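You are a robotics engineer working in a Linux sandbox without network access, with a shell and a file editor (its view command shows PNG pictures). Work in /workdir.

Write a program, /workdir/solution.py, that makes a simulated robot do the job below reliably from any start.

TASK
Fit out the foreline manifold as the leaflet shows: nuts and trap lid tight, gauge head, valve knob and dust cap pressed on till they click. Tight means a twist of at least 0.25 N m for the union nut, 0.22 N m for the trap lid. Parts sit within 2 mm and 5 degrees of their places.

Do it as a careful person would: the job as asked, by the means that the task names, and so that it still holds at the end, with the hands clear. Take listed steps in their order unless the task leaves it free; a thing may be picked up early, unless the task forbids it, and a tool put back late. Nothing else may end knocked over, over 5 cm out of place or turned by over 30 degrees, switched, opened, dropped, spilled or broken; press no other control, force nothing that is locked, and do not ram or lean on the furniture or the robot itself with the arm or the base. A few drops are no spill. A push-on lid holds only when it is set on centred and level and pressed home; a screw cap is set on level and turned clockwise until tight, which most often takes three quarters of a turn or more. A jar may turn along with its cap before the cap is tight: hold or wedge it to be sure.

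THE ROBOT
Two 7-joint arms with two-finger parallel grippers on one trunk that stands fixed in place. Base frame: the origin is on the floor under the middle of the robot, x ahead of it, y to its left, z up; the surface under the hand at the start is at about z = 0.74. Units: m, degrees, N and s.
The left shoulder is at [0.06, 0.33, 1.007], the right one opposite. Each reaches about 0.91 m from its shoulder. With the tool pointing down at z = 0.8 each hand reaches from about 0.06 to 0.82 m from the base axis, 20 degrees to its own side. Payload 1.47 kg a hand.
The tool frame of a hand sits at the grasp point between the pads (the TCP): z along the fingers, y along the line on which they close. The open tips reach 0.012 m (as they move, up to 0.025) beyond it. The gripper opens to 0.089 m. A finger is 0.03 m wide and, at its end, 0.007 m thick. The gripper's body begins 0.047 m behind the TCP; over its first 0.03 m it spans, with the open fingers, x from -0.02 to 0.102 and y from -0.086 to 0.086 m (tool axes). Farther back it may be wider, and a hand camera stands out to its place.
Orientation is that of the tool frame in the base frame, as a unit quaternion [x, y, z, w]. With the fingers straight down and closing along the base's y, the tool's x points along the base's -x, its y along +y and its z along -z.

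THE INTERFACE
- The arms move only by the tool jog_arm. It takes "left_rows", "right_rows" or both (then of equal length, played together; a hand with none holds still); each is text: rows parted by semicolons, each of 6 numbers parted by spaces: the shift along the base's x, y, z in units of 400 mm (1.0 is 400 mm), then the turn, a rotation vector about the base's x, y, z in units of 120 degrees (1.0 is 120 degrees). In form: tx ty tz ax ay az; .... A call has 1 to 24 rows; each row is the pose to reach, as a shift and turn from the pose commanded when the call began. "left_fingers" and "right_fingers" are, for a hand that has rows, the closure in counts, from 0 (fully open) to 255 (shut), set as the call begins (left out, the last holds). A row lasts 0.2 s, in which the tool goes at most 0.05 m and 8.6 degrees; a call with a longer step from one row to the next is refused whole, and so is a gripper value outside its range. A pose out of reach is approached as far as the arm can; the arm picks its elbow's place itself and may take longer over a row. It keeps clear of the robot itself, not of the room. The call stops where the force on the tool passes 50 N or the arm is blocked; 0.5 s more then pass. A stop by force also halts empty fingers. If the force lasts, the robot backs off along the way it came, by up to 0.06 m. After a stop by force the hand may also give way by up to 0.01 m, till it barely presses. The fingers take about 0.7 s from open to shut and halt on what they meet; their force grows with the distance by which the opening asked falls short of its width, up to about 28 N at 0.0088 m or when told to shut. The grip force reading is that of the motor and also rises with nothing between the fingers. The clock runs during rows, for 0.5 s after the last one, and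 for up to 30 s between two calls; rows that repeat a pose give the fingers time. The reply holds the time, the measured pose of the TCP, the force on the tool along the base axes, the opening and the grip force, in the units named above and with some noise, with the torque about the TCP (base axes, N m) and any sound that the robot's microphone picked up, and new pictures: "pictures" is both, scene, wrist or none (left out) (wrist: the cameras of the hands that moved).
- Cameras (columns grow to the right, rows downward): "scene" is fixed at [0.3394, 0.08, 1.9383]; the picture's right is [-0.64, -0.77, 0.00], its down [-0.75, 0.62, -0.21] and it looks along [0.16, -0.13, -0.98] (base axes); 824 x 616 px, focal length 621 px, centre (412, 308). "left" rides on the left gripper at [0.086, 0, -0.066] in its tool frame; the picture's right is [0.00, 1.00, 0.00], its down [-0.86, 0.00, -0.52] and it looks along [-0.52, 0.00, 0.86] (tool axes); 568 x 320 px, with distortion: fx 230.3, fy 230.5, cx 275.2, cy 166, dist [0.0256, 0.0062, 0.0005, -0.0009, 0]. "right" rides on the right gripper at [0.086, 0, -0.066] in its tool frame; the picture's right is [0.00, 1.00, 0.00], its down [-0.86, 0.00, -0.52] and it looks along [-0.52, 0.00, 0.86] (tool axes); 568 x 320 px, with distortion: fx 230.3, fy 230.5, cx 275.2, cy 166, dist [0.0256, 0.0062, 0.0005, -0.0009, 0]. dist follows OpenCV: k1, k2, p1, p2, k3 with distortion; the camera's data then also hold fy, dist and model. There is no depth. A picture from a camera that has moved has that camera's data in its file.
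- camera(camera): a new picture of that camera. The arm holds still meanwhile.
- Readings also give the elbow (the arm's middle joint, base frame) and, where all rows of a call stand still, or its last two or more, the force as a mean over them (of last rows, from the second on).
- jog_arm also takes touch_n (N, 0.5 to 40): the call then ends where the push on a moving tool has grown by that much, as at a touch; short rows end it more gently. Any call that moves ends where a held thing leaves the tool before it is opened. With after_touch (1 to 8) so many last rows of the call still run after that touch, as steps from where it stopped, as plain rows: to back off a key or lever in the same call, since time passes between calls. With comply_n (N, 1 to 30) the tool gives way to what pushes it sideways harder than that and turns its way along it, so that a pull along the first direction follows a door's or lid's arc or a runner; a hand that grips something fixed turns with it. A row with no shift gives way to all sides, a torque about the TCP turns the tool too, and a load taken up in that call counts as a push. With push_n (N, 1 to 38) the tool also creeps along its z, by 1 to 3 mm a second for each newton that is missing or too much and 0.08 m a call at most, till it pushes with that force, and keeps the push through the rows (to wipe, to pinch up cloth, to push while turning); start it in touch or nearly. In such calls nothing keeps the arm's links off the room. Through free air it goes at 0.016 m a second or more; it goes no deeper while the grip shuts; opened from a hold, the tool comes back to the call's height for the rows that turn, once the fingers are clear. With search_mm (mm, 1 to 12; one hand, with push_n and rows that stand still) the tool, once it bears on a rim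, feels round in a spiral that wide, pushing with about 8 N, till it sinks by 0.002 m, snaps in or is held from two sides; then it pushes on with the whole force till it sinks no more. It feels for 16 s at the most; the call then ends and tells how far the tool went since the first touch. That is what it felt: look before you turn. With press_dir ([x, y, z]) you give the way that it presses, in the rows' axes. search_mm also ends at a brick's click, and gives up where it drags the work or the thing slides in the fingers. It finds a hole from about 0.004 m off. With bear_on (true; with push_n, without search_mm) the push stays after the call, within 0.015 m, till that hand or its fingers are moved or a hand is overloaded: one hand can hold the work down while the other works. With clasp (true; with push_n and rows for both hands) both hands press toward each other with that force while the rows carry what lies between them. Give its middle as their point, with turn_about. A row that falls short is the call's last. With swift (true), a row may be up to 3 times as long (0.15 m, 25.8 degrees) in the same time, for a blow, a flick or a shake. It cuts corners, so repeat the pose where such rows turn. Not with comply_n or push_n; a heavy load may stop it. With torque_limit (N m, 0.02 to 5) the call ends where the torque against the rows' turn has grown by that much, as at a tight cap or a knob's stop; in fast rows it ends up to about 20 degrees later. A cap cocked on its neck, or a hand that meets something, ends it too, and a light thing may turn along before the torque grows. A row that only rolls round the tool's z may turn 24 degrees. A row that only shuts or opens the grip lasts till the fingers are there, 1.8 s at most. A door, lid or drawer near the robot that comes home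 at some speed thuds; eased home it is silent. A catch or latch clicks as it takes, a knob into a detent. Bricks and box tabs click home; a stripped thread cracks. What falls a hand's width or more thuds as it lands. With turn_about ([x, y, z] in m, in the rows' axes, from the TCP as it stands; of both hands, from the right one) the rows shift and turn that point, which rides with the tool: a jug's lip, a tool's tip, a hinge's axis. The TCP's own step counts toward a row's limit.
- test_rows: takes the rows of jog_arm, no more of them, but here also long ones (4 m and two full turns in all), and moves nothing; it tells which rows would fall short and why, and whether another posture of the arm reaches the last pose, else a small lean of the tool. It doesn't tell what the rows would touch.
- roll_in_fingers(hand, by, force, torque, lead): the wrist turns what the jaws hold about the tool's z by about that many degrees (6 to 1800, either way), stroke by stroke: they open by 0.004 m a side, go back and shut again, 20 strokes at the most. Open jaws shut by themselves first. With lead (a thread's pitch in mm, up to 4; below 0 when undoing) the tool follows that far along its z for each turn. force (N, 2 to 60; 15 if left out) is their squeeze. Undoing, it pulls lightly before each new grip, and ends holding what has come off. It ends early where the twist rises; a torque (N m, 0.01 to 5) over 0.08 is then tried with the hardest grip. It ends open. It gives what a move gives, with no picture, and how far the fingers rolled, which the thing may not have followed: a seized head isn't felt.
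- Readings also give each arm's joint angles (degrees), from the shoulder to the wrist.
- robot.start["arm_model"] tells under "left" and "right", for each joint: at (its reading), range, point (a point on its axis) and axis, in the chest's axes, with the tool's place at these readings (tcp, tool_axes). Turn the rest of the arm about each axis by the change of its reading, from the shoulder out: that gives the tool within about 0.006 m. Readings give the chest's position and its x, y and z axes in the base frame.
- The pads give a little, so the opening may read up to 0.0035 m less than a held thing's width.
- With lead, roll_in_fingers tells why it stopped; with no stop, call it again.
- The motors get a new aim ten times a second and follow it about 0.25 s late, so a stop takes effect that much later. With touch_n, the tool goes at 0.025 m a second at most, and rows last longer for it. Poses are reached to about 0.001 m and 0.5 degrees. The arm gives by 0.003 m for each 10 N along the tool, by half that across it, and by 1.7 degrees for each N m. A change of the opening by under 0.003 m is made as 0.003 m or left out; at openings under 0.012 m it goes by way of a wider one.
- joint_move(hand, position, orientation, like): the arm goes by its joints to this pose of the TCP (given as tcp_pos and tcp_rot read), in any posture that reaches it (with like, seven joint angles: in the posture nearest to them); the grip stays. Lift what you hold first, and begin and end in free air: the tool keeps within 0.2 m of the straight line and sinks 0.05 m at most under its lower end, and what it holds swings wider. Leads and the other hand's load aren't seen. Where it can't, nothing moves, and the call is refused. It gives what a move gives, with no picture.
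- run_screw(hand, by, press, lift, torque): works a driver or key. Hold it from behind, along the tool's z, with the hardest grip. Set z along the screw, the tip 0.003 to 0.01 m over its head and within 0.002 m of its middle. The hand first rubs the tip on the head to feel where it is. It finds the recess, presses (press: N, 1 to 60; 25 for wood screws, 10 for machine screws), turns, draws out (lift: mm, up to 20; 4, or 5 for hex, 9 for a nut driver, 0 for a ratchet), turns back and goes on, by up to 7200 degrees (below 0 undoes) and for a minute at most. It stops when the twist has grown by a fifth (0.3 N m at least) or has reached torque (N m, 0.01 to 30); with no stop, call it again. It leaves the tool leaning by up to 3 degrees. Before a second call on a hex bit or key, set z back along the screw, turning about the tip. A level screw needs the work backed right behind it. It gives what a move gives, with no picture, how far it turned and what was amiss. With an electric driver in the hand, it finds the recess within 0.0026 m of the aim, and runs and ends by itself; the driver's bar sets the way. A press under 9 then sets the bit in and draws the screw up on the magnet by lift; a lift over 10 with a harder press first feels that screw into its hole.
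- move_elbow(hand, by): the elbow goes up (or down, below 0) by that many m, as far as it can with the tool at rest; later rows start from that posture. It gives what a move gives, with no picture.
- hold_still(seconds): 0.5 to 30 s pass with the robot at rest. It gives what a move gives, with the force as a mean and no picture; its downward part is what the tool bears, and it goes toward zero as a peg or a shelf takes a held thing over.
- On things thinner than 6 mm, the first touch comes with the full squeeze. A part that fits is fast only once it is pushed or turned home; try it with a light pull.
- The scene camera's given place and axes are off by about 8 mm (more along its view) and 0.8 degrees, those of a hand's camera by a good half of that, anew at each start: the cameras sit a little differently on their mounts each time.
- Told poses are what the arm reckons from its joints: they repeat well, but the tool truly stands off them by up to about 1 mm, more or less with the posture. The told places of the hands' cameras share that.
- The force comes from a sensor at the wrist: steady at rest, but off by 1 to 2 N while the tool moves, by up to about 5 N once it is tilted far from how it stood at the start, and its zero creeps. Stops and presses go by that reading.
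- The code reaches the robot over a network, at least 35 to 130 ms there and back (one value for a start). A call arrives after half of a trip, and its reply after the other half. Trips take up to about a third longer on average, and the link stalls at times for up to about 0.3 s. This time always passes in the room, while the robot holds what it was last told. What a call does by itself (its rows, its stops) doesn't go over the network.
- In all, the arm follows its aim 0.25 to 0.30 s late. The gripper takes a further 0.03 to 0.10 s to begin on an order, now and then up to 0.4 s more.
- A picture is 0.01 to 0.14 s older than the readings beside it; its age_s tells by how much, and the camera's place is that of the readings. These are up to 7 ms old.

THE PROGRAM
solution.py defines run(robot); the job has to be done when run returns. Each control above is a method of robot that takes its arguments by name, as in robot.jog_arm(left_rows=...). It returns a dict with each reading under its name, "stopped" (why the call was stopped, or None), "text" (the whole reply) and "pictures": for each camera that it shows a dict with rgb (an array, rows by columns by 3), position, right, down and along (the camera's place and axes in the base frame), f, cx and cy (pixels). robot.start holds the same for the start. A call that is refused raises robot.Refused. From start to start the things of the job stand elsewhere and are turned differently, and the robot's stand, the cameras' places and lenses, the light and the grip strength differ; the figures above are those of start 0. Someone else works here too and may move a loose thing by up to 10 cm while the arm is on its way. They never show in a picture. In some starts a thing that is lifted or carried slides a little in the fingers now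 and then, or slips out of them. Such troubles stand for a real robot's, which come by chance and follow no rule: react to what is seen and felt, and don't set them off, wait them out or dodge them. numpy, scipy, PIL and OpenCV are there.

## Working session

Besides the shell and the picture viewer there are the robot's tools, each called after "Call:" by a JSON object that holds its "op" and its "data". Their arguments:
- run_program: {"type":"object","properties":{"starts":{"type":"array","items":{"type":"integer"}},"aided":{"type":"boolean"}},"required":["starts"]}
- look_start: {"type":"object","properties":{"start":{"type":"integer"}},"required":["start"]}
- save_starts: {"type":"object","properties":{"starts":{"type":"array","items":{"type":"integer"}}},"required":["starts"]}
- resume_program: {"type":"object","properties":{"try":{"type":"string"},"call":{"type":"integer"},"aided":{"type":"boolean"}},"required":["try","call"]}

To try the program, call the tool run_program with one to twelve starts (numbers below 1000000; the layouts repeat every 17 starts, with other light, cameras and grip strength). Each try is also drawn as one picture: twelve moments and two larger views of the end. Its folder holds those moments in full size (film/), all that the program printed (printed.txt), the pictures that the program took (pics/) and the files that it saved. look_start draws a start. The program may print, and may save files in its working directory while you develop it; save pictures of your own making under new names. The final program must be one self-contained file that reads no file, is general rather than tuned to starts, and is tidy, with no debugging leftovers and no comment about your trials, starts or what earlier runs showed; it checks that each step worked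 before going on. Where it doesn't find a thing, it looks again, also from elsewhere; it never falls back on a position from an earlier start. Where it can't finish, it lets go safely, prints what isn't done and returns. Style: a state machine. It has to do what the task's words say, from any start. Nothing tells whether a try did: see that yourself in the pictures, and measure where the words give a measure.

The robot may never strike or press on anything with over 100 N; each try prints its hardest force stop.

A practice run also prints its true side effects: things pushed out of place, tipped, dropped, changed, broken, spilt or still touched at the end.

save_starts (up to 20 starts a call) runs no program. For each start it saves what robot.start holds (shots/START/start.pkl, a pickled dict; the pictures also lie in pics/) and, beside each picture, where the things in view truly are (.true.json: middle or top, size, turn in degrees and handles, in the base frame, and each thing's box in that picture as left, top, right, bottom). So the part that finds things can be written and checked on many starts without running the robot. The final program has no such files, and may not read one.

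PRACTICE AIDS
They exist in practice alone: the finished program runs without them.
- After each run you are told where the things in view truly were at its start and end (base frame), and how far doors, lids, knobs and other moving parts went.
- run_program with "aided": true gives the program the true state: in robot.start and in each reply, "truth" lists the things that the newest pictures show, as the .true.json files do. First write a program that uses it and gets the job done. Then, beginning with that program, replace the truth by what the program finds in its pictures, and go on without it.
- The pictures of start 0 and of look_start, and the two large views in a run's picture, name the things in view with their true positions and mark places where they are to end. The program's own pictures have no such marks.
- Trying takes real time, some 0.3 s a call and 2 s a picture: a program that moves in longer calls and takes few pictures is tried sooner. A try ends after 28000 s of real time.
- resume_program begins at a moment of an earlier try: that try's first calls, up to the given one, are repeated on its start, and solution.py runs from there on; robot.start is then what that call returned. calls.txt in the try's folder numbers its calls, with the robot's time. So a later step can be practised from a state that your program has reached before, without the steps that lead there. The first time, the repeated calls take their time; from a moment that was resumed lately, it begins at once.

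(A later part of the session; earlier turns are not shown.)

```bash
cd /workdir/dev && cat src/e_arm.py
```

```text
# ---------------------------------------------------------------- the arms

STILL = (np.zeros(3), np.zeros(3))
CAMERA = np.array([0.0864, 0.0, -0.0656])


class Trouble(Exception):
    """A step did not go as it should."""


class Dropped(Trouble):
    """The part has left the fingers."""


class FellShort(Trouble):
    """The arm did not reach a pose."""


@dataclass(eq=False)
class Pose:
    """A place of the TCP. The yaw is the bearing of the camera; the fingers tilt toward it."""
    position: np.ndarray
    yaw: float
    tilt: float = 0.0

    @property
    def axes(self):
        return Rotation.from_euler("yz", [-self.tilt, self.yaw], degrees=True).as_matrix() * [1, -1, -1]

    def shifted(self, shift):
        return replace(self, position=self.position + shift)

    def at_height(self, height):
        return self.shifted(UP * (height - self.position[2]))

    def is_near(self, other):
        return (apart(self.position, other.position) < 0.04 and abs(wrap(self.yaw - other.yaw)) < 15
                and abs(self.tilt - other.tilt) < 3)

    def carry(self, points):
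        return points @ self.axes.T + self.position

    def holding(self, load):
        return Body(load.kind, self.carry(load.base), self.axes @ load.axis)


class Arm:
    """One arm with its gripper and camera. Its twist is the yaw against the way the arm points."""
    STRETCH, WRIST_BACK, WRIST_ASIDE = 0.636, 0.247, 0.076

    def __init__(self, robot, side, readings):
        model = robot.start["arm_model"][side]
        self.robot, self.side, self.readings = robot, side, readings
        self.shoulder = np.add(readings["chest position"], model["point"][1])
        self.shoulder_sense = np.sign(model["axis"][0][2])
        self.wrist_sense = -np.sign(np.dot(model["axis"][6], model["tool_axes"][2]))
        outward = np.append(0.27 * heading(55 * np.sign(self.shoulder[1])), 0.07)
        self.berths = [self.shoulder + outward, np.append(self.position[:2], self.shoulder[2] + outward[2]),
                       self.shoulder + outward * [1, -1, 1]]
        self.correction, self.calibrations = np.zeros(6), 0
        self.rims = {}
        self.load, self.load_width = None, 0.0
        self.clicked = self.parked = False

    def read(self, name):
        return np.array(self.readings[f"{self.side}_{name}"], float)

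    @property
    def position(self):
        return self.read("tcp_pos")

    @property
    def axes(self):
        return Rotation.from_quat(self.read("tcp_rot")).as_matrix()

    @property
    def pose(self):
        camera = self.axes[:, 0]
        tilt = float(np.degrees(np.arcsin(camera[2])))
        return Pose(self.position, bearing(camera), tilt if abs(tilt) > 2 else 0.0)

    @property
    def opening(self):
        return float(self.read("grip_width"))

    @property
    def wrist_angle(self):
        return float(self.wrist_sense * self.read("joint angles")[6])

    @property
    def contorted(self):
        """Whether the shoulder or the wrist has turned over: the told poses are then off by millimetres."""
        _, lift, roll, _, forearm_roll = np.abs(self.read("joint angles")[:5])
        return (roll > 65 and lift > 22) or forearm_roll > 130

    @property
    def held(self):
        """The part in the fingers, in the base frame."""
        return Body(self.load.kind, self.position + self.axes @ self.load.base, self.axes @ self.load.axis)

    def take_up(self, body):
        self.load = Body(body.kind, (body.base - self.position) @ self.axes, body.axis @ self.axes)
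        self.load_width = self.opening

    def aim(self, point):
        return bearing(point - self.shoulder)

    def twist(self, pose):
        return wrap(pose.yaw - self.aim(pose.position))

    def stretch(self, pose):
        """How far from the shoulder the wrist is at this pose."""
        along = pose.axes[:, 2]
        back = self.shoulder - pose.position + along * self.WRIST_BACK
        return float(np.hypot(back @ along, np.linalg.norm(np.cross(back, along)) - self.WRIST_ASIDE))

    def reaches(self, pose):
        """Whether the arm reaches a pose with its joints off their stops."""
        wrist = pose.position - self.WRIST_BACK * pose.axes[:, 2]
        return (apart(wrist, self.shoulder) > np.interp(pose.tilt, (30, 62), (0.19, 0.29))
                and self.stretch(pose) < self.STRETCH
                and abs(self.twist(pose)) <= np.interp(abs(pose.tilt), (10, 30), (150, 130)))

    def lifts_from(self, pose):
        return self.reaches(pose) and self.reaches(pose.shifted(UP * 0.08))

    def within_reach(self, point, twist):
        """The upright pose nearest to a point that the arm reaches."""
        aim, radius = self.aim(point), max(apart(point, self.shoulder), 0.25)
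        while True:
            pose = Pose(np.append(self.shoulder[:2] + heading(aim) * radius, point[2]), aim + twist)
            if self.stretch(pose) < self.STRETCH - 0.01:
                return pose
            radius -= 0.01

    def upright(self, pose):
        """The pose from which the hand tilts into this one."""
        if not pose.tilt:
            return pose
        return self.within_reach(pose.at_height(BENCH + 0.2).position, self.twist(pose)).at_height(pose.position[2])

    def forearm(self, pose):
        """Points under the forearm, as low as it can hang at this pose."""
        wrist = pose.position - self.WRIST_BACK * pose.axes[:, 2]
        line = wrist + np.outer(np.linspace(0, 0.5, 12), self.shoulder - wrist)
        side = np.append(heading(self.aim(wrist) + 90), 0)
        return np.concatenate([line - UP * 0.075 + side * k for k in (-0.045, 0, 0.045)])

    def blocks(self):
        """Boxes round the whole arm."""
        elbow, wrist = self.read("elbow"), self.position - 0.26 * self.axes[:, 2]
        return [box_between(self.shoulder - 0.2 * UP, self.shoulder, 0.07),
                box_between(self.shoulder, elbow, 0.08), box_between(elbow, wrist, 0.1),
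                Block(self.position, self.axes, (-0.06, -0.095, -0.3), (0.125, 0.095, 0.03))]

    def look(self):
        self.send([STILL], pictures="wrist")
        picture = dict(self.readings["pictures"][self.side], position=self.position + self.axes @ CAMERA)
        return View(picture, self.correction, finger_blocks(self.position, self.axes, self.opening, 1.2 * MM))

    def note(self, reply):
        self.readings.update(reply)
        self.clicked |= any(line.startswith("heard") and ("snap" in line or "click" in line)
                            for line in reply["text"].splitlines())
        if self.load and (self.opening < self.load_width / 2 or "left the tool" in (reply["stopped"] or "")):
            raise Dropped(f"the {self.load.kind} left the fingers")
        return reply["stopped"]

    def send(self, steps, opening=None, **options):
        """Runs rows of a shift and a rotation vector from here; returns why they stopped, if they did."""
        rows = "; ".join(" ".join(f"{v:.6f}" for v in (*np.divide(shift, 0.4), *np.divide(turn, 120)))
                         for shift, turn in steps)
        options[f"{self.side}_rows"] = rows
        if opening is not None:
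            options[f"{self.side}_fingers"] = int(np.clip(round((0.0887 - opening) / 0.000349), 0, 255))
        return self.note(self.robot.jog_arm(**options))

    def step_to(self, pose):
        turn = Rotation.from_matrix(pose.axes @ self.axes.T).as_rotvec(degrees=True)
        return pose.position - self.position, turn

    def set_fingers(self, opening):
        self.send([STILL], opening)

    def let_go(self, opening):
        self.load = None
        self.set_fingers(opening)

    def slide(self, pose, pace=0.04, **options):
        """Goes straight to a pose nearby, by `pace` a row; returns why it stopped, if it did."""
        shift, turn = self.step_to(pose)
        count = max(int(np.linalg.norm(shift) / pace), int(np.linalg.norm(turn) / 8)) + 1
        shares = np.linspace(0, 1, min(count, 23) + 1)[1:].tolist() + [1.0] * (pace > 5 * MM)
        return self.send([(shift * share, turn * share) for share in shares], **options)

    def go(self, pose, pace=0.04, **options):
        stopped = self.slide(pose, pace, **options)
        if stopped:
            raise Trouble(f"the {self.side} hand was stopped: {stopped}")

    def path(self, start, goal, shares):
        """Poses along a straight way that bends round the shoulder and keeps the wrist off its stops."""
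        first = self.twist(start)
        if abs(first) > 135:
            first += 360 * round((self.wrist_angle - first) / 360)
        poses = []
        for share in shares:
            position = start.position + share * (goal.position - start.position)
            least = min(0.24, apart(start.position, self.shoulder), apart(goal.position, self.shoulder))
            radius = max(apart(position, self.shoulder), least)
            position[:2] = self.shoulder[:2] + heading(self.aim(position)) * radius
            yaw = self.aim(position) + first + share * (self.twist(goal) - first)
            poses.append(Pose(position, yaw, start.tilt + share * (goal.tilt - start.tilt)))
        return poses

    def swing(self, goal, opening=None):
        """Goes along the path to a pose, in free air."""
        start, shares = self.pose, np.linspace(0, 1, 120)
        fine = self.path(start, goal, shares)
        effort = np.cumsum([0] + [max(np.linalg.norm(b.position - a.position) / 0.04,
                                      np.hypot(wrap(b.yaw - a.yaw), b.tilt - a.tilt) / 7) + 1e-6
                                  for a, b in zip(fine, fine[1:])])
        poses = self.path(start, goal, np.interp(np.linspace(0, effort[-1], int(effort[-1]) + 2)[1:], effort, shares))
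        for first in range(0, len(poses), 22):
            stage = poses[first:first + 22]
            stopped = self.send([self.step_to(pose) for pose in stage + stage[-1:]], opening)
            shift, turn = self.step_to(stage[-1])
            if stopped:
                raise Trouble(f"the {self.side} hand was stopped: {stopped}")
            if np.linalg.norm(shift) > 6 * MM or np.linalg.norm(turn) > 4:
                raise FellShort(f"the {self.side} hand does not reach there")

    def lofty(self, pose):
        """A pose high over the bench that has the aim and the twist of another."""
        aim = self.aim(pose.position)
        return Pose(self.shoulder + np.append(0.47 * heading(aim), 0.04), aim + self.twist(pose))

    def jump(self, pose):
        """Goes by its joints from one high pose to another, and ends with its links in one upright plane."""
        like = [self.shoulder_sense * self.aim(pose.position), 0, 0, 110, 0, 75, self.wrist_sense * self.twist(pose)]
        self.note(self.robot.joint_move(hand=self.side, position=pose.position.tolist(), like=like,
                                        orientation=Rotation.from_matrix(pose.axes).as_quat().tolist()))
        dev("JUMP", self.side, self.read("joint angles"), (self.position - pose.position).round(4))  #dev

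    def raise_elbow(self):
        """Brings the elbow back over the line from the shoulder to the wrist, if it has swung aside."""
        wrist = self.position - self.WRIST_BACK * self.axes[:, 2]
        aside = (self.read("elbow") - self.shoulder)[:2] @ heading(self.aim(wrist) + 90)
        if abs(aside) > 0.11:
            self.note(self.robot.move_elbow(hand=self.side, by=0.2))
            dev("ELBOW", round(aside, 3), self.read("elbow"), self.read("joint angles"), round((self.read("elbow") - self.shoulder)[:2] @ heading(self.aim(wrist) + 90), 3))  #dev

    def roll(self, angle, pace=22.0, sink=0.0, **options):
        """Turns the tool about its own axis; a positive angle is anticlockwise from above."""
        axis, count = -self.axes[:, 2], min(24, int(abs(angle) / pace) + 1)
        return self.send([(-axis * sink * k / count, axis * angle * k / count)
                          for k in range(1, count + 1)], **options)

    def feel_down(self, pose, beyond=3 * MM):
        """Comes down on something that should be touched at this pose; returns whether it was."""
        if self.position[2] > pose.position[2] + 4.5 * MM:
            if self.slide(pose.shifted(UP * 3.5 * MM), 5 * MM, touch_n=4):
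                return True
        return bool(self.slide(pose.shifted(-UP * beyond), MM, touch_n=3))

    def push(self, pose, limit, enough=lambda force: False):
        """Pushes from a light touch down toward a pose, giving way sideways; then eases off.

        It ends at a limit of force, or at a force that is enough. Returns the height that the TCP got to.
        """
        wound, calm = np.zeros(3), self.read("wrist_force")
        for _ in range(60):
            before, force = self.position, self.read("wrist_force") - calm
            shift, turn = self.step_to(pose)
            dev("PUSH", force.round(1), (shift * 1e3).round(1), (wound * 1e3).round(1), self.clicked)  #dev
            if force[2] > limit or shift[2] > -0.3 * MM or wound[2] < -0.035 or enough(force[2]):
                break
            shift = np.append((0.6 * shift[:2] + 0.12 * MM * force[:2]).clip(-MM, MM), -1.5 * MM)
            if self.send([(shift, turn / 2)]):
                wound = np.zeros(3)
                break
            wound += shift - (self.position - before)
        height = float(self.position[2])
        self.send([(-wound * share, np.zeros(3)) for share in (0.33, 0.67, 1, 1)])
        return height
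```

```bash
cd /workdir/dev && cat src/f_plan.py
```

```text
# ---------------------------------------------------------------- grips and free ways

@dataclass(frozen=True)
class Hold:
    """The band by which a part is taken: its width, and its lower and upper edge over the part's bottom."""
    width: float
    low: float
    high: float


HOLDS = {kind: Hold(*np.multiply(band, MM)) for kind, band in {
    "drying cartridge": (12.7, 36.5, 46), "small ring": (34.7, 2.5, 8), "large ring": (48.0, 2.5, 8),
    "gauge tube": (23.8, 12, 40), "valve housing": (23.8, 12, 35), "blanking stopper": (19.6, 10, 31),
    "hose nozzle": (23.7, 10, 29), "union nut": (51.0, 7, 24), "trap lid": (57.4, 7, 25),
    "gauge head": (39.1, 10, 36), "valve knob": (34.0, 3, 15), "dust cap": (20.5, 5, 22)}.items()}
PAD = 0.015
HOVER = 0.062


def tip_drop(opening, tilt):
    """How far under the TCP the lowest corner of a finger is."""
    across, along = heading(tilt)
    return tip_reach(opening) * across + PAD * abs(along)


def grip_pose(body, yaw, tilt):
    """The pose in which the shut fingers hold an upright part by its band."""
    hold, (cos, sin) = HOLDS[body.kind], heading(tilt)
    behind = min(PAD * cos, 0.25 * (hold.high - hold.low) * cos / max(sin, 1e-6))
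    low = hold.low - (MM if tilt else 0)
    corner = body.base + np.append(-behind * heading(yaw), low)
    pose = Pose(corner, yaw, tilt)
    return pose.shifted(pose.axes @ [PAD, 0, -tip_reach(hold.width)])


@lru_cache(maxsize=None)
def pinch(kind, lean, tilts):
    """How an upset part is held well at both tilts of the tool: its place in the tool's frame, and its width.

    The lean, at the first tilt, is toward the camera. The pads stay off the bench and off a flange.
    """
    shape, (cos, sin), best = SHAPES[kind], heading(lean), (3 * MM, None)
    frames = [Pose(np.zeros(3), 0.0, tilt).axes for tilt in tilts]
    part = Body(kind, np.zeros(3), np.array([sin, 0, cos]) @ frames[0])
    shifts = np.stack(np.meshgrid(np.arange(-20, 21), 0, np.arange(-25, 9)), -1).reshape(-1, 1, 3) * MM
    for (radius, low), (_, length) in zip(shape.corners, shape.runs):
        if length < 5 * MM:
            continue
        tip = UP * tip_reach(2 * radius)
        finger = Block(tip, np.eye(3), (-PAD, 0, -0.05), (PAD, 1e-6, 0)).skin(4 * MM)
        wall = np.outer(np.linspace(low, low + length, 25), part.axis)
        bases = tip + shifts - wall[12]
        along = (finger - bases) @ part.axis
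        aside, wider = np.linalg.norm(np.cross(finger - bases, part.axis), axis=2), shape.radius_at(along)
        flange = ((wider > radius + MM) & (aside < wider)).any(1)
        over = np.min([((finger - bases) @ frame[2]).min(1) + part.extent(-frame[2]) for frame in frames], 0)
        line = bases + wall - tip
        depth = np.minimum(PAD - np.abs(line[..., 0]), -line[..., 2]).clip(0, 5 * MM).mean(1) / (5 * MM)
        worth = depth * length + 0.3 * np.minimum(over, 5 * MM) - 0.02 * np.abs(shifts[:, 0, 0])
        worth[flange | (over < 2 * MM)] = 0
        if worth.max() > best[0]:
            best = worth.max(), (Body(kind, bases[worth.argmax(), 0], part.axis), 2 * radius)
    return best[1]


def setting_pose(load, spot, yaw, tilt):
    """The pose in which a part in the fingers rests on a spot."""
    pose = Pose(np.zeros(3), yaw, tilt)
    return pose.shifted(spot - pose.holding(load).foot)


def skin_of(opening, load=None):
    """Points on the hand and on the part in it, in the tool's frame."""
    points = hand_skin(round(opening, 3))
    if load is None:
        return points
    rings = [circle(load.shape.radius, 16) + UP * z for z in (0, load.shape.height)]
    return np.concatenate([points, np.concatenate(rings) @ load.frame.T + load.base])


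class Terrain:
    """What the hand has to keep clear of. Beyond the work area low things may stand unseen."""

    def __init__(self, manifold, leaflet, clutter, area, bodies):
        self.manifold, self.leaflet, self.clutter, self.area = manifold, leaflet, clutter, area
        posts = []
        for body in bodies:
            shape = body.shape
            if not body.upright:
                posts.append((*body.middle[:2], body.spread, body.top))
                continue
            upper = shape.corners[shape.corners[:, 1] > shape.wall, 0].max(initial=0.0)
            posts += [(*body.base[:2], shape.radius, body.base[2] + shape.wall),
                      (*body.base[:2], upper, body.base[2] + shape.height)]
        self.posts = np.array(posts)
        self.screens = manifold.blocks()[:1] + [box_round(body, 0) for body in bodies if body.top > BENCH + 0.04]

    def clearance(self, points):
        """The least distance from any of the points to anything but the bench itself."""
        points = points[points[:, 2] < BENCH + 0.3]
        if not len(points):
            return 1.0
        sheet = (points - self.leaflet.origin) @ self.leaflet.axes
        gaps = [np.max([-sheet[:, 0], np.abs(sheet[:, 1]) - Leaflet.HALF,
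                        points[:, 2] - BENCH - 0.27], 0).min() - 4 * MM]
        points = points[points[:, 2] < BENCH + 0.16]
        if len(points):
            for block in self.manifold.blocks():
                local = (points - block.origin) @ block.axes
                outside = np.maximum(np.maximum(block.low - local, local - block.high), 0)
                gaps.append(np.linalg.norm(outside, axis=1).min())
            within = 0.09 - (points[:, :2] @ self.area[:, :2].T + self.area[:, 2]).max(1)
            gaps += [np.maximum(np.maximum(within, points[:, 2] - BENCH - Clutter.HEIGHT), 6 * MM).min(),
                     self.clutter.clearance(points)]
            near = ((self.posts[:, :2] > points[:, :2].min(0) - 0.06)
                    & (self.posts[:, :2] < points[:, :2].max(0) + 0.06)).all(1)
            for x, y, radius, top in self.posts[near]:
                low = points[points[:, 2] < top + 0.03]
                aside = np.maximum(np.hypot(low[:, 0] - x, low[:, 1] - y) - radius, 0)
                gaps.append(np.hypot(aside, np.maximum(low[:, 2] - top, 0)).min(initial=1.0))
        return float(min(gaps))


@dataclass(eq=False)
class Grip:
    """A way for an arm to take a part off the bench. To turn it over, it sets it down at a later tilt."""
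    arm: Arm
    body: Body
    pose: Pose
    width: float
    later_tilt: float = 0.0
    opening: float = 0.0
    clearance: float = 0.0
    cost: float = 0.0

    @property
    def above(self):
        """The pose over it with the finger tips higher than any loose part."""
        return self.pose.at_height(BENCH + HOVER + tip_drop(self.opening, self.pose.tilt))

    @property
    def low_down(self):
        """Whether the tips come so near the bench that they feel for it first."""
        return not self.body.upright or HOLDS[self.body.kind].low < 0.02


def hidden_share(body, pose, terrain):
    """How much of a part the manifold hides from the camera of a hand at this pose."""
    points = body.middle + np.concatenate([circle(body.shape.radius, 8) + UP * z * body.shape.height
                                           for z in (-0.4, 0.2)])
    return float(np.any([block.hides(points, pose.carry(CAMERA)) for block in terrain.screens], 0).mean())


def hand_clearance(arm, pose, skin, terrain):
    return terrain.clearance(np.concatenate([pose.carry(skin), arm.forearm(pose)]))


def plain_grip(arm, body, yaw, tilt, later_tilt):
    """A grip by the part's sides, or by its ends if it lies across the hand. None if the pads find no hold."""
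    toward = float(body.axis[:2] @ heading(yaw))
    if body.upright:
        pose, width = grip_pose(body, yaw, tilt), HOLDS[body.kind].width
    elif body.lying and abs(toward) < 0.3:
        width = body.shape.height
        pose = Pose(body.foot + UP * (tip_drop(width, tilt) + 3 * MM), yaw, tilt)
    else:
        held = pinch(body.kind, round(body.lean) * (1 if toward >= 0 else -1), (tilt, later_tilt))
        if held is None:
            return None
        pose = Pose(body.base, yaw, tilt)
        pose, width = pose.shifted(-pose.axes @ held[0].base), held[1]
    return Grip(arm, body, pose, width, later_tilt)


def try_grip(arm, body, terrain, yaw, tilt, later_tilt):
    """The best grip at this yaw and tilt, or None where the arm cannot make one."""
    plain, found = plain_grip(arm, body, yaw, tilt, later_tilt), []
    if plain is None or not arm.lifts_from(plain.pose):
        return None
    ahead, closing, _ = plain.pose.axes.T
    by_ends = abs(body.axis @ closing) > 0.7
    wide = body.breadth(closing) if plain.low_down else plain.width
    asides = [0] + [7, -7] * (tilt == 0 and not body.lying)
    drum = body.shape.wall == body.shape.height
    if body.lying and tilt == later_tilt and (by_ends or drum):
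        asides += [7, -7, 12, -12] + [20, -20] * bool(by_ends and drum and body.shape.radius > 0.019)
    for aside, play in itertools.product(asides, (0.016, 0.009)):
        grip = replace(plain, pose=plain.pose.shifted(unit(ahead * [1, 1, 0]) * aside * MM), opening=wide + play)
        lowest = grip.pose.at_height(BENCH + tip_drop(grip.opening, tilt)) if grip.low_down else grip.pose
        grip.clearance = hand_clearance(arm, lowest, skin_of(grip.opening), terrain)
        if grip.clearance > 2.5 * MM:
            grip.cost = (60 * MM / min(grip.clearance, 0.016) + abs(tilt) * (0.3 if tilt == later_tilt else 0.05)
                         + max(abs(arm.twist(grip.pose)) - 110, 0) / 12 + abs(wrap(yaw - arm.pose.yaw)) / 120
                         + 1.5 * (play < 0.012) + 0.7 * abs(aside) + 8 * by_ends)
            found.append(grip)
        if grip.clearance > 8 * MM:
            break
    return min(found, key=lambda grip: grip.cost, default=None)


def grip_yaws(arm, body, step, lying_step):
    if body.lying:
        return bearing(body.axis) + np.arange(0, 360, lying_step)
    return arm.aim(body.middle) + np.arange(-140, 141, step)


def grips(arm, body, terrain, tilts):
    """The ways to take a part at the least tilt that allows a good one, the best first."""
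    found = []
    for tilt in tilts:
        found += filter(None, (try_grip(arm, body, terrain, yaw, tilt, tilt)
                               for yaw in grip_yaws(arm, body, 10, 90)))
        if any(grip.clearance > 8 * MM for grip in found):
            break
    return sorted(found, key=lambda grip: grip.cost)


def turning_grips(arm, body, terrain):
    """The ways to take an upset part so that a change of the hand's tilt turns it toward upright."""
    shape, now, found = body.shape, round(body.lean), []
    for low in (0, -15, -30):
        for high in {45, 62, *(low + now - rest for rest in shape.rests if 30 < now - rest < 60)}:
            lean = abs(now - high + low)
            rest, worst = shape.falls_to(lean), shape.falls_to(lean + 8 * (lean not in shape.rests))
            for yaw in grip_yaws(arm, body, 20, 180) if rest < lean + 6 and worst < now - 30 else ():
                backward = body.lying and body.axis[:2] @ heading(yaw) < 0
                grip = try_grip(arm, body, terrain, yaw, *((high, low) if backward else (low, high)))
                if grip:
                    grip.cost += (abs(lean - rest) + worst - rest) / 5
                    found.append(grip)
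    return sorted(found, key=lambda grip: grip.cost)


def landings(arm, spot, tilt, opening, terrain, least):
    """The poses at a tilt in which an arm can set its load on a spot."""
    for twist in sorted((0, 45, -45, 80, -80, 120, -120), key=lambda twist: abs(twist - arm.twist(arm.pose))):
        pose = setting_pose(arm.load, spot, arm.aim(spot) + twist, tilt)
        if arm.lifts_from(pose) and hand_clearance(arm, pose, skin_of(opening, arm.load), terrain) > least:
            yield pose


def viewpoints(grip, terrain):
    """Poses from which to look at a part before taking it, the best first.

    The camera measures best across its view, and the fingers centre the part along the other
    way. So a part that is to go straight to its port is best seen from the side.
    """
    arm, found = grip.arm, []
    over = Pose(grip.body.foot + UP * (HOVER + tip_reach(grip.opening)), grip.pose.yaw)
    for turn, rise in itertools.product((90, -90, 0, 45, -45), (0, 0.03, 0.06)):
        pose = replace(over, yaw=over.yaw + turn).shifted(UP * rise)
        if (arm.reaches(pose.shifted(UP * 0.02)) and turn not in [entry[1] for entry in found]
                and terrain.clearance(pose.carry(skin_of(grip.opening))) > 8 * MM):
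            askew = abs(turn) / 90 if grip.body.lying else 1 - abs(turn) / 90
            found.append((3 * askew + 30 * rise + 10 * hidden_share(grip.body, pose, terrain)
                          + abs(arm.twist(pose) - arm.wrist_angle) / 200, turn, pose))
    return [entry[2] for entry in sorted(found, key=lambda entry: entry[0])[:2]] + [grip.above]


def cross_over(arm, goal, terrain, opening=None):
    """Takes the hand up as far as need be, and across to over a pose."""
    start = arm.pose
    skin = skin_of(max(arm.opening, opening or 0.0), arm.load)
    skin = skin[skin[:, 2] > (-0.13 if max(start.tilt, goal.tilt) < 30 else -0.3)]
    count = int(apart(start.position, goal.position) / 0.015 + abs(arm.twist(goal) - arm.wrist_angle) / 8
                + abs(goal.tilt - start.tilt) / 8) + 2
    way = np.concatenate([pose.at_height(0.0).carry(skin)
                          for pose in arm.path(start, goal, np.linspace(0, 1, count))])
    height = max(BENCH + 0.06 - way[:, 2].min(), min(start.position[2], goal.position[2]))
    while terrain.clearance(way + UP * height) < (0.016 if arm.load else 0.01) and height < BENCH + 0.33:
        height += 0.008
    if start.position[2] < height - 2 * MM:
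        arm.go(start.at_height(height))
    arm.swing(goal.at_height(max(height, goal.position[2])), opening)


def gets_over(arm, goal, terrain, opening=None):
    """Sets the hand upright and takes it over a pose; returns whether the arm got there."""
    try:
        if arm.pose.tilt:
            cross_over(arm, arm.upright(arm.pose), terrain)
        cross_over(arm, goal, terrain, opening)
    except FellShort:
        return False
    return True


def go_aloft(arm, terrain):
    """Takes the hand high over the bench, if need be just straight up."""
    lofty = arm.lofty(arm.pose)
    if not arm.parked and not gets_over(arm, lofty, terrain):
        arm.slide(arm.pose.at_height(lofty.position[2]))


def travel(arm, goal, terrain, opening=None):
    """Takes the hand to a pose in free air, in the arm's plain posture.

    It travels upright and tilts on the spot, since the wrist may else turn over.
    """
    near, upright = arm.pose.is_near(goal) and not arm.parked, arm.upright(goal)
    if not near:
        if arm.parked or not gets_over(arm, upright, terrain, opening) or arm.contorted:
            go_aloft(arm, terrain)
            with suppress(arm.robot.Refused):
                arm.jump(arm.lofty(goal))
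            arm.parked = False
            cross_over(arm, upright, terrain, opening)
        arm.raise_elbow()
    if near or goal.tilt:
        cross_over(arm, goal, terrain, opening)
    if np.linalg.norm(arm.position - goal.position) > 2 * MM:
        arm.go(goal, 0.03)


# ---------------------------------------------------------------- camera calibration

def bore_marks(view, manifold, search):
    """Where the middles of the small ports' rims show in a view."""
    marks = []
    for port in SMALL_PORTS:
        socket = manifold.socket(port)
        rim = socket.base + UP * socket.shape.height
        if view.sees(rim + circle(0.015, 8)).all() and view.pixel_size(rim) < 2.6 * MM:
            body, quality = fit_edges(view, socket, LEVEL * 3 * MM, search)
            if quality > 0.3 * view.clarity:
                marks.append((view, port, view.project(body.base + UP * body.shape.height)))
    return marks


def adjust(marks, manifold, camera_doubt, manifold_doubt):
    """The camera's correction and the manifold's place that agree best with the marks."""
    doubts = np.concatenate([np.repeat(camera_doubt, 3), manifold_doubt])

    def solution(x):
        values = x * doubts
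        return values[:6], Manifold(manifold.origin + values[6:9], manifold.angle + values[9])

    def misses(x):
        correction, placed = solution(x)
        for view in {mark[0] for mark in marks}:
            view.correct(correction)
        return np.concatenate([(view.project(placed.at(0, PORTS[port], RIM)) - pixel) / 0.4
                               for view, port, pixel in marks] + [x])

    x = least_squares(misses, np.zeros(10), loss="soft_l1", f_scale=2.0).x
    return (*solution(x), 0.4 * float(np.median(np.abs(misses(x)[:-10]))) if marks else np.inf)
```

```bash
cd /workdir/dev && sed -n 1,440p src/g_job.py
```

```text
# ---------------------------------------------------------------- the job

@dataclass(frozen=True)
class Fit:
    """Heights of a part's bottom over the rim of its port, and how it is made fast.

    It meets its mate at `entry` if it is off centre. It is on once it has passed `on`, comes to
    rest at `seat` and ends at `home`. The finger tips feel its top when they are open by `span`;
    if they get deeper than its top by more than `slack`, it is not there.
    """
    entry: float
    on: float
    seat: float
    home: float
    span: float = 0.0
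    slack: float = 3 * MM
    torque: float = 0.0
    clicks: bool = False
    snug: bool = False

    @property
    def pressed(self):
        return self.clicks or self.snug

    def is_on(self, depth):
        return self.home - 2.5 * MM < depth < self.on


def fit(*heights, **fastening):
    return Fit(*np.multiply(heights, MM), **fastening)


FITS = {
    "drying cartridge": fit(0, -8, -8, -34, snug=True),
    "small ring": fit(0, -1.4, -3, -3), "large ring": fit(0, -1.4, -3, -3, 28),
    "gauge tube": fit(8, 5.9, 5, 5), "valve housing": fit(8, 5.9, 5, 5),
    "blanking stopper": fit(8, 5.9, 5, 5), "hose nozzle": fit(8, 5.9, 5, 5),
    "union nut": fit(0.3, -0.9, -2.5, -9, 34, 2.2, torque=0.25),
    "trap lid": fit(0.3, -0.9, -2.5, -9, torque=0.22),
    "gauge head": fit(56.5, 55, 54, 47, clicks=True),
    "valve knob": fit(50.7, 46.5, 43.3, 41.8, clicks=True),
    "dust cap": fit(56, 48, 37, 35.6, 0, 1.2, clicks=True),
}
LEAFLET_STEPS = (
    (2, "drying cartridge", "trap"),
    (3, "large ring", "trap"), *((3, "small ring", port) for port in SMALL_PORTS),
    (4, "gauge tube", "gauge"), (4, "valve housing", "vent"),
    (4, "blanking stopper", "spare"), (4, "hose nozzle", "pump"),
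    (5, "trap lid", "trap"), *((5, "union nut", port) for port in SMALL_PORTS),
    (6, "gauge head", "gauge"), (6, "valve knob", "vent"), (6, "dust cap", "pump"),
)
TILTS = tuple(range(0, 66, 5))
PITCH = 2.2 * MM
TRIES = 30


@dataclass(eq=False)
class Task:
    """One part for one port. Its body is the part once it is on, or seems to lie `astray` beside its seat.

    It is `fast` when it is screwed or pressed home.
    """
    step: int
    kind: str
    port: str
    body: Body = None
    astray: bool = False
    fast: bool = False
    done: bool = False
    tries: int = 0
    misfits: int = 0

    def __str__(self):
        return f"{self.kind} on the {self.port} port"


class Job:
    """The state machine. Each state is a method that returns the next one, or None at the end."""

    def __init__(self, robot):
        readings = dict(robot.start)
        self.robot = robot
        self.arms = [Arm(robot, side, readings) for side in ("right", "left")]
        self.tasks = [Task(*entry) for entry in LEAFLET_STEPS]
        self.manifold = self.leaflet = self.clutter = None
        self.overviews, self.calibrated = [], False
        self.scene_eye = np.array(readings["pictures"]["scene"]["position"])
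        self.scene_marks, self.scene_correction = [], np.zeros(6)
        self.loose, self.footprint = [], []
        self.upset, self.lookouts = set(), {}
        self.spurned, self.barred, self.refuted = [], [], []
        self.stems = {}
        self.arm, self.task, self.grip = None, self.tasks[0], None
        self.level, self.relay, self.misfit = BENCH, False, False

    def run(self, first=None):
        state = self.find_work
        state = first or state  #dev
        while state and self.task.tries <= TRIES:
            dev("STATE", state.__name__, self.task, self.arm and self.arm.side)  #dev
            try:
                state = state()
            except (Trouble, self.robot.Refused) as trouble:
                print(f"setback: {trouble}")
                state = self.recover(trouble)
        self.finish()

    # ------------------------------------------------------------ what is known

    @property
    def open_tasks(self):
        return [task for task in self.tasks if not task.done]

    def on_port(self, task, depth):
        socket = self.manifold.socket(task.port)
        return Body(task.kind, socket.base + UP * (socket.shape.height + depth))

    def built(self, finished=False):
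        """The ports with what is on them now, or with what will be on them in the end."""
        return ([self.manifold.socket(port) for port in PORTS]
                + [task.body or self.on_port(task, FITS[task.kind].home)
                   for task in self.tasks if task.body or finished])

    def stack_top(self, port):
        return max([self.manifold.socket(port).top]
                   + [task.body.top for task in self.tasks if task.port == port and task.body])

    def doubt_port(self, port):
        """Has the last part on a port examined again, unless it is fast."""
        for task in [task for task in self.tasks if task.port == port and task.body][-1:]:
            task.done = task.done and task.fast

    def work_area(self):
        """The edges of the part of the bench that is known to hold only things of the job."""
        corners = [self.manifold.at(x, y, 0) for x in (-0.1, 0.1) for y in (-0.21, 0.21)]
        corners += self.footprint + [s.body.foot for s in self.loose if s.worth > 1.05]
        return ConvexHull(np.array(corners)[:, :2]).equations

    def loose_but(self, body):
        return [s for s in self.loose if body is None or apart(s.body.middle, body.middle) > 0.012]

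    def remember(self, body):
        self.loose = self.loose_but(body) + [Sighting(body, 1.0, 0.6, 1.0)]

    def terrain(self, without=None, finished=False):
        loose = [s.body for s in self.loose_but(without)]
        return Terrain(self.manifold, self.leaflet, self.clutter, self.work_area(), self.built(finished) + loose)

    def hidden_by(self, arm):
        """The share of the bench that an arm hides from the scene camera."""
        floor = disc_grid(np.array([0.5, 0.0, BENCH]), 0.35, 0.03)
        return np.any([block.hides(floor, self.scene_eye) for block in arm.blocks()], 0).mean()

    def scene(self):
        """A picture of the scene, with the arms where they hide least of it."""
        for arm in self.arms:
            self.park(arm)
        nearest, hidden = max(self.arms, key=self.hidden_by), []
        while len(hidden) < len(nearest.berths) and min(hidden, default=1) > 0.2:
            self.park(nearest, len(hidden))
            hidden.append(self.hidden_by(nearest))
        dev("HIDDEN", hidden)  #dev
        self.park(nearest, np.argmin(hidden))
        picture = self.robot.camera(camera="scene")["pictures"]["scene"]
        return View(picture, self.scene_correction, [block for arm in self.arms for block in arm.blocks()])

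    def survey(self, view, middle, radius, extra=()):
        """Brings the list of loose parts up to date within a circle; returns what the view shows there."""
        blocks = self.manifold.blocks() + self.leaflet.blocks()
        bench = Bench(view, self.manifold, blocks + [box_round(body) for body in [*self.built(), *extra]])
        places = disc_grid(np.append(middle[:2], BENCH), radius, 4 * MM)
        places = places[(self.manifold.from_edge(places) > -0.02) & view.inside(view.project(places))]
        within = [s for s in self.loose if apart(s.body.middle, middle) < radius - 0.01]
        known = [s.body for s in within if view.pixel_size(s.body.middle) < CLOSE_PIXEL]
        shown = [s for s in within if bench.share_shown(s.body) > 0.8]
        seen = bench.parts(places, dict.fromkeys(task.kind for task in self.tasks if not task.body),
                           self.upset, known)
        self.clutter.note(bench)
        seen = [s for s in seen if s.worth > 1.1 or not any(alike(s.body, body) for body in self.refuted)]
        dev("SEEN", [(s.body.kind, s.body.foot[:2].round(4).tolist(), round(s.body.lean), round(s.colours, 2), round(s.edges, 2), round(s.share, 2)) for s in seen])  #dev
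        better = [new for new in seen if not any(touching(new.body, old.body) and new.share < min(0.8, old.share)
                                                 for old in self.loose)]
        gone = [old for old in shown if not any(touching(new.body, old.body) for new in seen)]
        self.loose = better + [old for old in self.loose
                               if old not in gone and not any(touching(new.body, old.body) for new in better)]
        return seen

    def wanted(self, kind):
        return [task for task in self.tasks if task.kind == kind and not task.body]

    def sightings(self, kind):
        """The likeliest loose parts of a kind, no more than are still wanted."""
        found = sorted((s for s in self.loose if s.body.kind == kind), key=lambda s: -s.worth)
        return [s.body for s in found[:len(self.wanted(kind))]]

    def lose(self, body):
        """Forgets where a part was, and has it sought from there outward."""
        self.loose = self.loose_but(body)
        self.lookouts[body.kind] = ([(body.middle, twist) for twist in (0, 130, -130)]
                                    + self.round_of_lookouts(body.middle))

    def round_of_lookouts(self, first):
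        """Spots to look at with a twist of the hand for each; None stands for the scene camera."""
        spots = [self.manifold.at(x, y, 0) for x in (-0.16, 0.05) for y in np.linspace(-0.4, 0.4, 5)]
        twist = (20, 130, -70, -130, 70)[self.task.tries % 5]
        return [None] + [(spot, twist) for spot in sorted(spots, key=lambda spot: apart(spot, first))]

    # ------------------------------------------------------------ moves that several states use

    def park(self, arm, berth=0):
        spot = arm.berths[berth]
        if np.linalg.norm(arm.position - spot) > 0.02:
            if self.leaflet:
                go_aloft(arm, self.terrain())
            arm.jump(Pose(spot, arm.aim(spot) + np.clip(arm.wrist_angle, -90, 90)))
        arm.parked = True

    def use(self, arm):
        for other in self.arms:
            if other is not arm:
                self.park(other)
        self.arm = arm

    def port_yaw(self, point):
        """The yaw at a port: the fingers close across the manifold, clear of the next ports."""
        twists = wrap(self.manifold.angle + np.array([90, -90]) - self.arm.aim(point))
        costs = np.abs(twists) + 1000 * (np.abs(twists) > 135) + np.abs(twists - self.arm.wrist_angle)
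        return self.arm.aim(point) + twists[costs.argmin()]

    def serves(self, arm, port):
        """Whether an arm works at a port: with ease, or because the other one is no nearer."""
        stretches = {one: one.stretch(Pose(self.manifold.at(0, PORTS[port], 0.17), 0.0)) for one in self.arms}
        return stretches[arm] < max(0.615, min(stretches.values()) + 0.004)

    def servers(self, port):
        return [arm for arm in self.arms if port in arm.rims]

    # ------------------------------------------------------------ states: finding the work

    def find_work(self):
        views = [self.scene()]
        manifold, contrast = find_manifold(views[0])
        lookouts = [(arm, y, twist) for twist in (140, -100) for y in (0.1, 0.35) for arm in self.arms]
        while contrast < 0.9 and lookouts:
            arm, y, twist = lookouts.pop(0)
            self.use(arm)
            arm.parked = False
            arm.jump(arm.within_reach(np.array([0.5, y * np.sign(arm.shoulder[1]), BENCH + 0.32]), twist))
            views.append(arm.look())
            manifold, contrast = max((manifold, contrast), find_manifold(views[-1]), key=lambda pair: pair[1])
        if contrast < 0.6:
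            print("the manifold is not to be seen")
            return None
        self.manifold, self.leaflet, self.clutter = manifold, find_leaflet(views, manifold), Clutter(manifold)
        dev("MANIFOLD", manifold, contrast, self.leaflet)  #dev
        self.overviews, self.scene_marks = views, bore_marks(views[0], manifold, 4 * MM)
        return self.calibrate

    def calibrate(self):
        """Learns how each camera sits, and where each hand finds the rims of its ports."""
        for arm in sorted(self.arms, key=lambda arm: apart(arm.shoulder, self.manifold.origin)):
            if not arm.rims and arm.calibrations < 3 and any(self.serves(arm, port) for port in PORTS):
                arm.calibrations += 1
                self.calibrate_arm(arm)
        for port in PORTS:
            if not self.servers(port):
                print(f"no hand reaches the {port} port")
                return None
        self.scene_correction = adjust(self.scene_marks, self.manifold, (0.007, 0.008), [1e-5] * 4)[0]
        self.overviews[0].correct(self.scene_correction)
        self.leaflet = find_leaflet(self.overviews, self.manifold)
        dev("LEAFLET", self.leaflet, self.scene_correction)  #dev
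        self.survey(self.overviews[0], self.manifold.origin, 0.66)
        self.footprint = [s.body.foot for s in self.loose if s.worth > 1.05]
        self.calibrated = True
        return self.choose

    def calibrate_arm(self, arm):
        self.use(arm)
        nearest = min(SMALL_PORTS, key=lambda port: apart(self.manifold.socket(port).base, arm.shoulder))
        anchor = self.manifold.at(0, np.clip(PORTS[nearest], -0.1, 0.02), 0.17 + 0.02 * arm.calibrations)
        doubt, views, marks = (0.004, 0.006), [], []
        for twist in np.array([110, 0, -110]) * (1 if arm.wrist_angle > 0 else -1):
            travel(arm, arm.within_reach(anchor, twist), self.terrain(), 0.085)
            views.append(arm.look())
            guess, contrast = find_manifold(views[-1], self.manifold)
            if contrast > 0.45:
                marks += bore_marks(views[-1], guess, 5 * MM)
        correction, placed, miss = adjust(marks, self.manifold, doubt, (0.02, 0.02, 0.001, 1.5))
        dev("CAL1", arm.side, len(marks), miss, correction, placed)  #dev
        if len(marks) < 4 or miss > 1:
            raise Trouble(f"the {arm.side} camera does not show the ports clearly")
        self.manifold = Manifold(np.append(placed.origin[:2], BENCH), placed.angle)
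        self.overviews += views
        felt = {port: self.feel_port(port) for port in PORTS if self.serves(arm, port)}
        rise = np.mean([height - self.manifold.socket(port).top for port, (_, height) in felt.items()])
        placed = Manifold(self.manifold.origin + UP * rise, placed.angle)
        views = views + [view for pair, _ in felt.values() for view in pair]
        for search in (5 * MM, 2.5 * MM, 2.5 * MM):
            for view in views:
                view.correct(correction)
            marks = [mark for view in views for mark in bore_marks(view, placed, search)]
            correction, placed, miss = adjust(marks, placed, doubt, (0.005, 0.005, 0.0001, 0.5))
        for port, (pair, height) in felt.items():
            socket = placed.socket(port)
            fits = [fit_edges(view, socket, LEVEL * 2 * MM, 2 * MM) for view in pair]
            clear = min(quality for _, quality in fits) > 0.25
            middle = np.mean([body.base for body, _ in fits], 0) if clear else socket.base
            arm.rims[port] = np.append(middle[:2], height)
            dev("PORT", port, arm.rims[port], [(((b.base - socket.base)[:2] * 1e3).round(2).tolist(), round(q, 2)) for b, q in fits])  #dev
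        dev("CAL2", arm.side, len(marks), miss, correction, placed)  #dev
        arm.correction = correction
        self.manifold = Manifold(np.append(placed.origin[:2], BENCH), placed.angle)

    def feel_port(self, port):
        """Views of a port from two opposite sides, whose errors cancel, and the felt height of its rim."""
        arm, socket = self.arm, self.manifold.socket(port)
        top, opening = np.append(socket.base[:2], socket.top), 2 * socket.shape.radius - 0.013
        pose = Pose(top + UP * 0.06, arm.aim(top) + (90 if arm.wrist_angle > 0 else -90))
        travel(arm, pose, self.terrain(), 0.07)
        views = [arm.look()]
        arm.roll(-2 * arm.twist(pose))
        views.append(arm.look())
        touch = Pose(top + UP * tip_reach(opening), arm.pose.yaw)
        arm.go(touch.shifted(UP * 0.008), 0.015, opening=opening)
        if not arm.feel_down(touch, 4 * MM):
            raise Trouble(f"the rim of the {port} port is not where it seemed")
        return views, arm.position[2] - tip_reach(arm.opening)

    # ------------------------------------------------------------ states: choosing and finding a part

    def onward_grips(self, task, body, terrain):
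        """The grips that bring a part on: straight to its port, or toward upright if it is upset."""
        if body.upright:
            return [grip for arm in self.servers(task.port) for grip in grips(arm, body, terrain, [0])]
        return [grip for arm in self.arms for grip in turning_grips(arm, body, terrain)]

    def price(self, grip):
        failures = sum(arm is grip.arm and apart(pose.position, grip.pose.position) < 0.03
                       and abs(wrap(pose.yaw - grip.pose.yaw)) < 35 for arm, pose in self.spurned)
        return grip.cost + 3 * (grip.arm is not self.arm) + 30 * (not grip.arm.rims) + 12 * failures

    def relays(self, task, body):
        """Options of price, task, grip and whether the part is set down on the bench again."""
        terrain = self.terrain(body)
        return [(self.price(grip) + 15 + 3 * task.tries * (body.upright and task.port not in arm.rims), task, grip, True)
                for arm in self.arms for grip in grips(arm, body, terrain, TILTS)]

    def step_options(self, tasks):
        """The options for the parts of one step, as far as the first task that has a good one."""
        options = []
        for task in tasks:
            for body in self.sightings(task.kind):
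                way = 10 * apart(body.middle, self.manifold.socket(task.port).base)
                found = [(self.price(grip), task, grip, not body.upright)
                         for grip in self.onward_grips(task, body, self.terrain(body))]
                if not any(option[0] < 18 for option in found):
                    found += self.relays(task, body)
                options += [(price + way, *rest) for price, *rest in found]
            if any(option[0] < 12 for option in options):
                break
        return options

    def early_options(self):
        """The options for fetching a part that the fitted manifold would shut in."""
        for task in self.open_tasks:
            for body in self.sightings(task.kind) * (task.tries < 2):
                terrain = self.terrain(body, finished=True)
                if not any(grip.clearance > 7 * MM
                           for arm in self.arms for grip in grips(arm, body, terrain, TILTS)):
                    options = self.relays(task, body)
                    if options:
                        return options
        return []

    def clearing_options(self, body):
        """The options for moving away the parts that stand next to one."""
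        return [option for task in self.open_tasks for other in self.sightings(task.kind)
                if 0 < apart(other.middle, body.middle) < 0.085 for option in self.relays(task, other)]

    def choose(self):
        """Picks the next part of the leaflet's present step, and the hand and grip for it."""
        checkpoint(self)  #dev
        if not self.open_tasks:
            return None
        for self.task in self.open_tasks:
            if self.task.body:
                return self.examine
        tasks = [task for task in self.open_tasks if task.step == self.open_tasks[0].step]
        for self.task in tasks:
            if len(self.sightings(self.task.kind)) < len(self.wanted(self.task.kind)):
                return self.search
            self.lookouts.pop(self.task.kind, None)
        body = self.sightings(self.task.kind)[0]
        before_fittings = tasks[0].step == 4 and len(tasks) == len(SMALL_PORTS)
        options = ((before_fittings and self.early_options()) or self.step_options(tasks)
                   or self.clearing_options(body))
        if not options:
            self.lose(body)
            raise Trouble(f"no hand can get at the {body.kind}")
        _, self.task, self.grip, self.relay = min(options, key=lambda option: option[0])
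        self.task.tries += 1
        dev("CHOSE", self.task, self.grip.arm.side, self.grip.body.foot.round(4), "lean %.0f yaw %.0f tilt %.0f clr %.1f cost %.1f" % (self.grip.body.lean, self.grip.pose.yaw, self.grip.pose.tilt, self.grip.clearance * 1e3, self.grip.cost), "relay" * self.relay, self.grip.later_tilt)  #dev
        return self.approach

    def search(self):
        """Looks for a missing part from the next lookout."""
        kind, origin = self.task.kind, self.manifold.origin
        if kind not in self.lookouts:
            self.task.tries += 1
            self.lookouts[kind] = self.round_of_lookouts(origin)
        lookouts = self.lookouts[kind]
        if not lookouts:
            del self.lookouts[kind]
            self.upset.add(kind)
            self.refuted.clear()
            self.task.tries += 2
            for task in self.wanted(kind):
                task.body = self.on_port(task, FITS[kind].seat)
            raise Trouble(f"the {kind} is not to be seen")
        lookout = lookouts.pop(0)
        if lookout is None:
            self.survey(self.scene(), origin, 0.66)
        else:
            spot, twist = np.append(lookout[0][:2], BENCH + 0.19), lookout[1]
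            self.use(min(self.arms, key=lambda arm: apart(arm.shoulder, spot) + (not arm.rims)
                         + 0.15 * (arm is not self.arm)))
            travel(self.arm, self.arm.within_reach(spot, twist), self.terrain(), 0.085)
            self.survey(self.arm.look(), spot, 0.22)
        return self.choose

    def approach(self):
        """Looks at the part from just above it, since it may have been moved.

        If this camera misses it time and again where other views show it plainly, they are trusted.
        """
        grip, arm, old = self.grip, self.grip.arm, self.grip.body
        self.use(arm)
```

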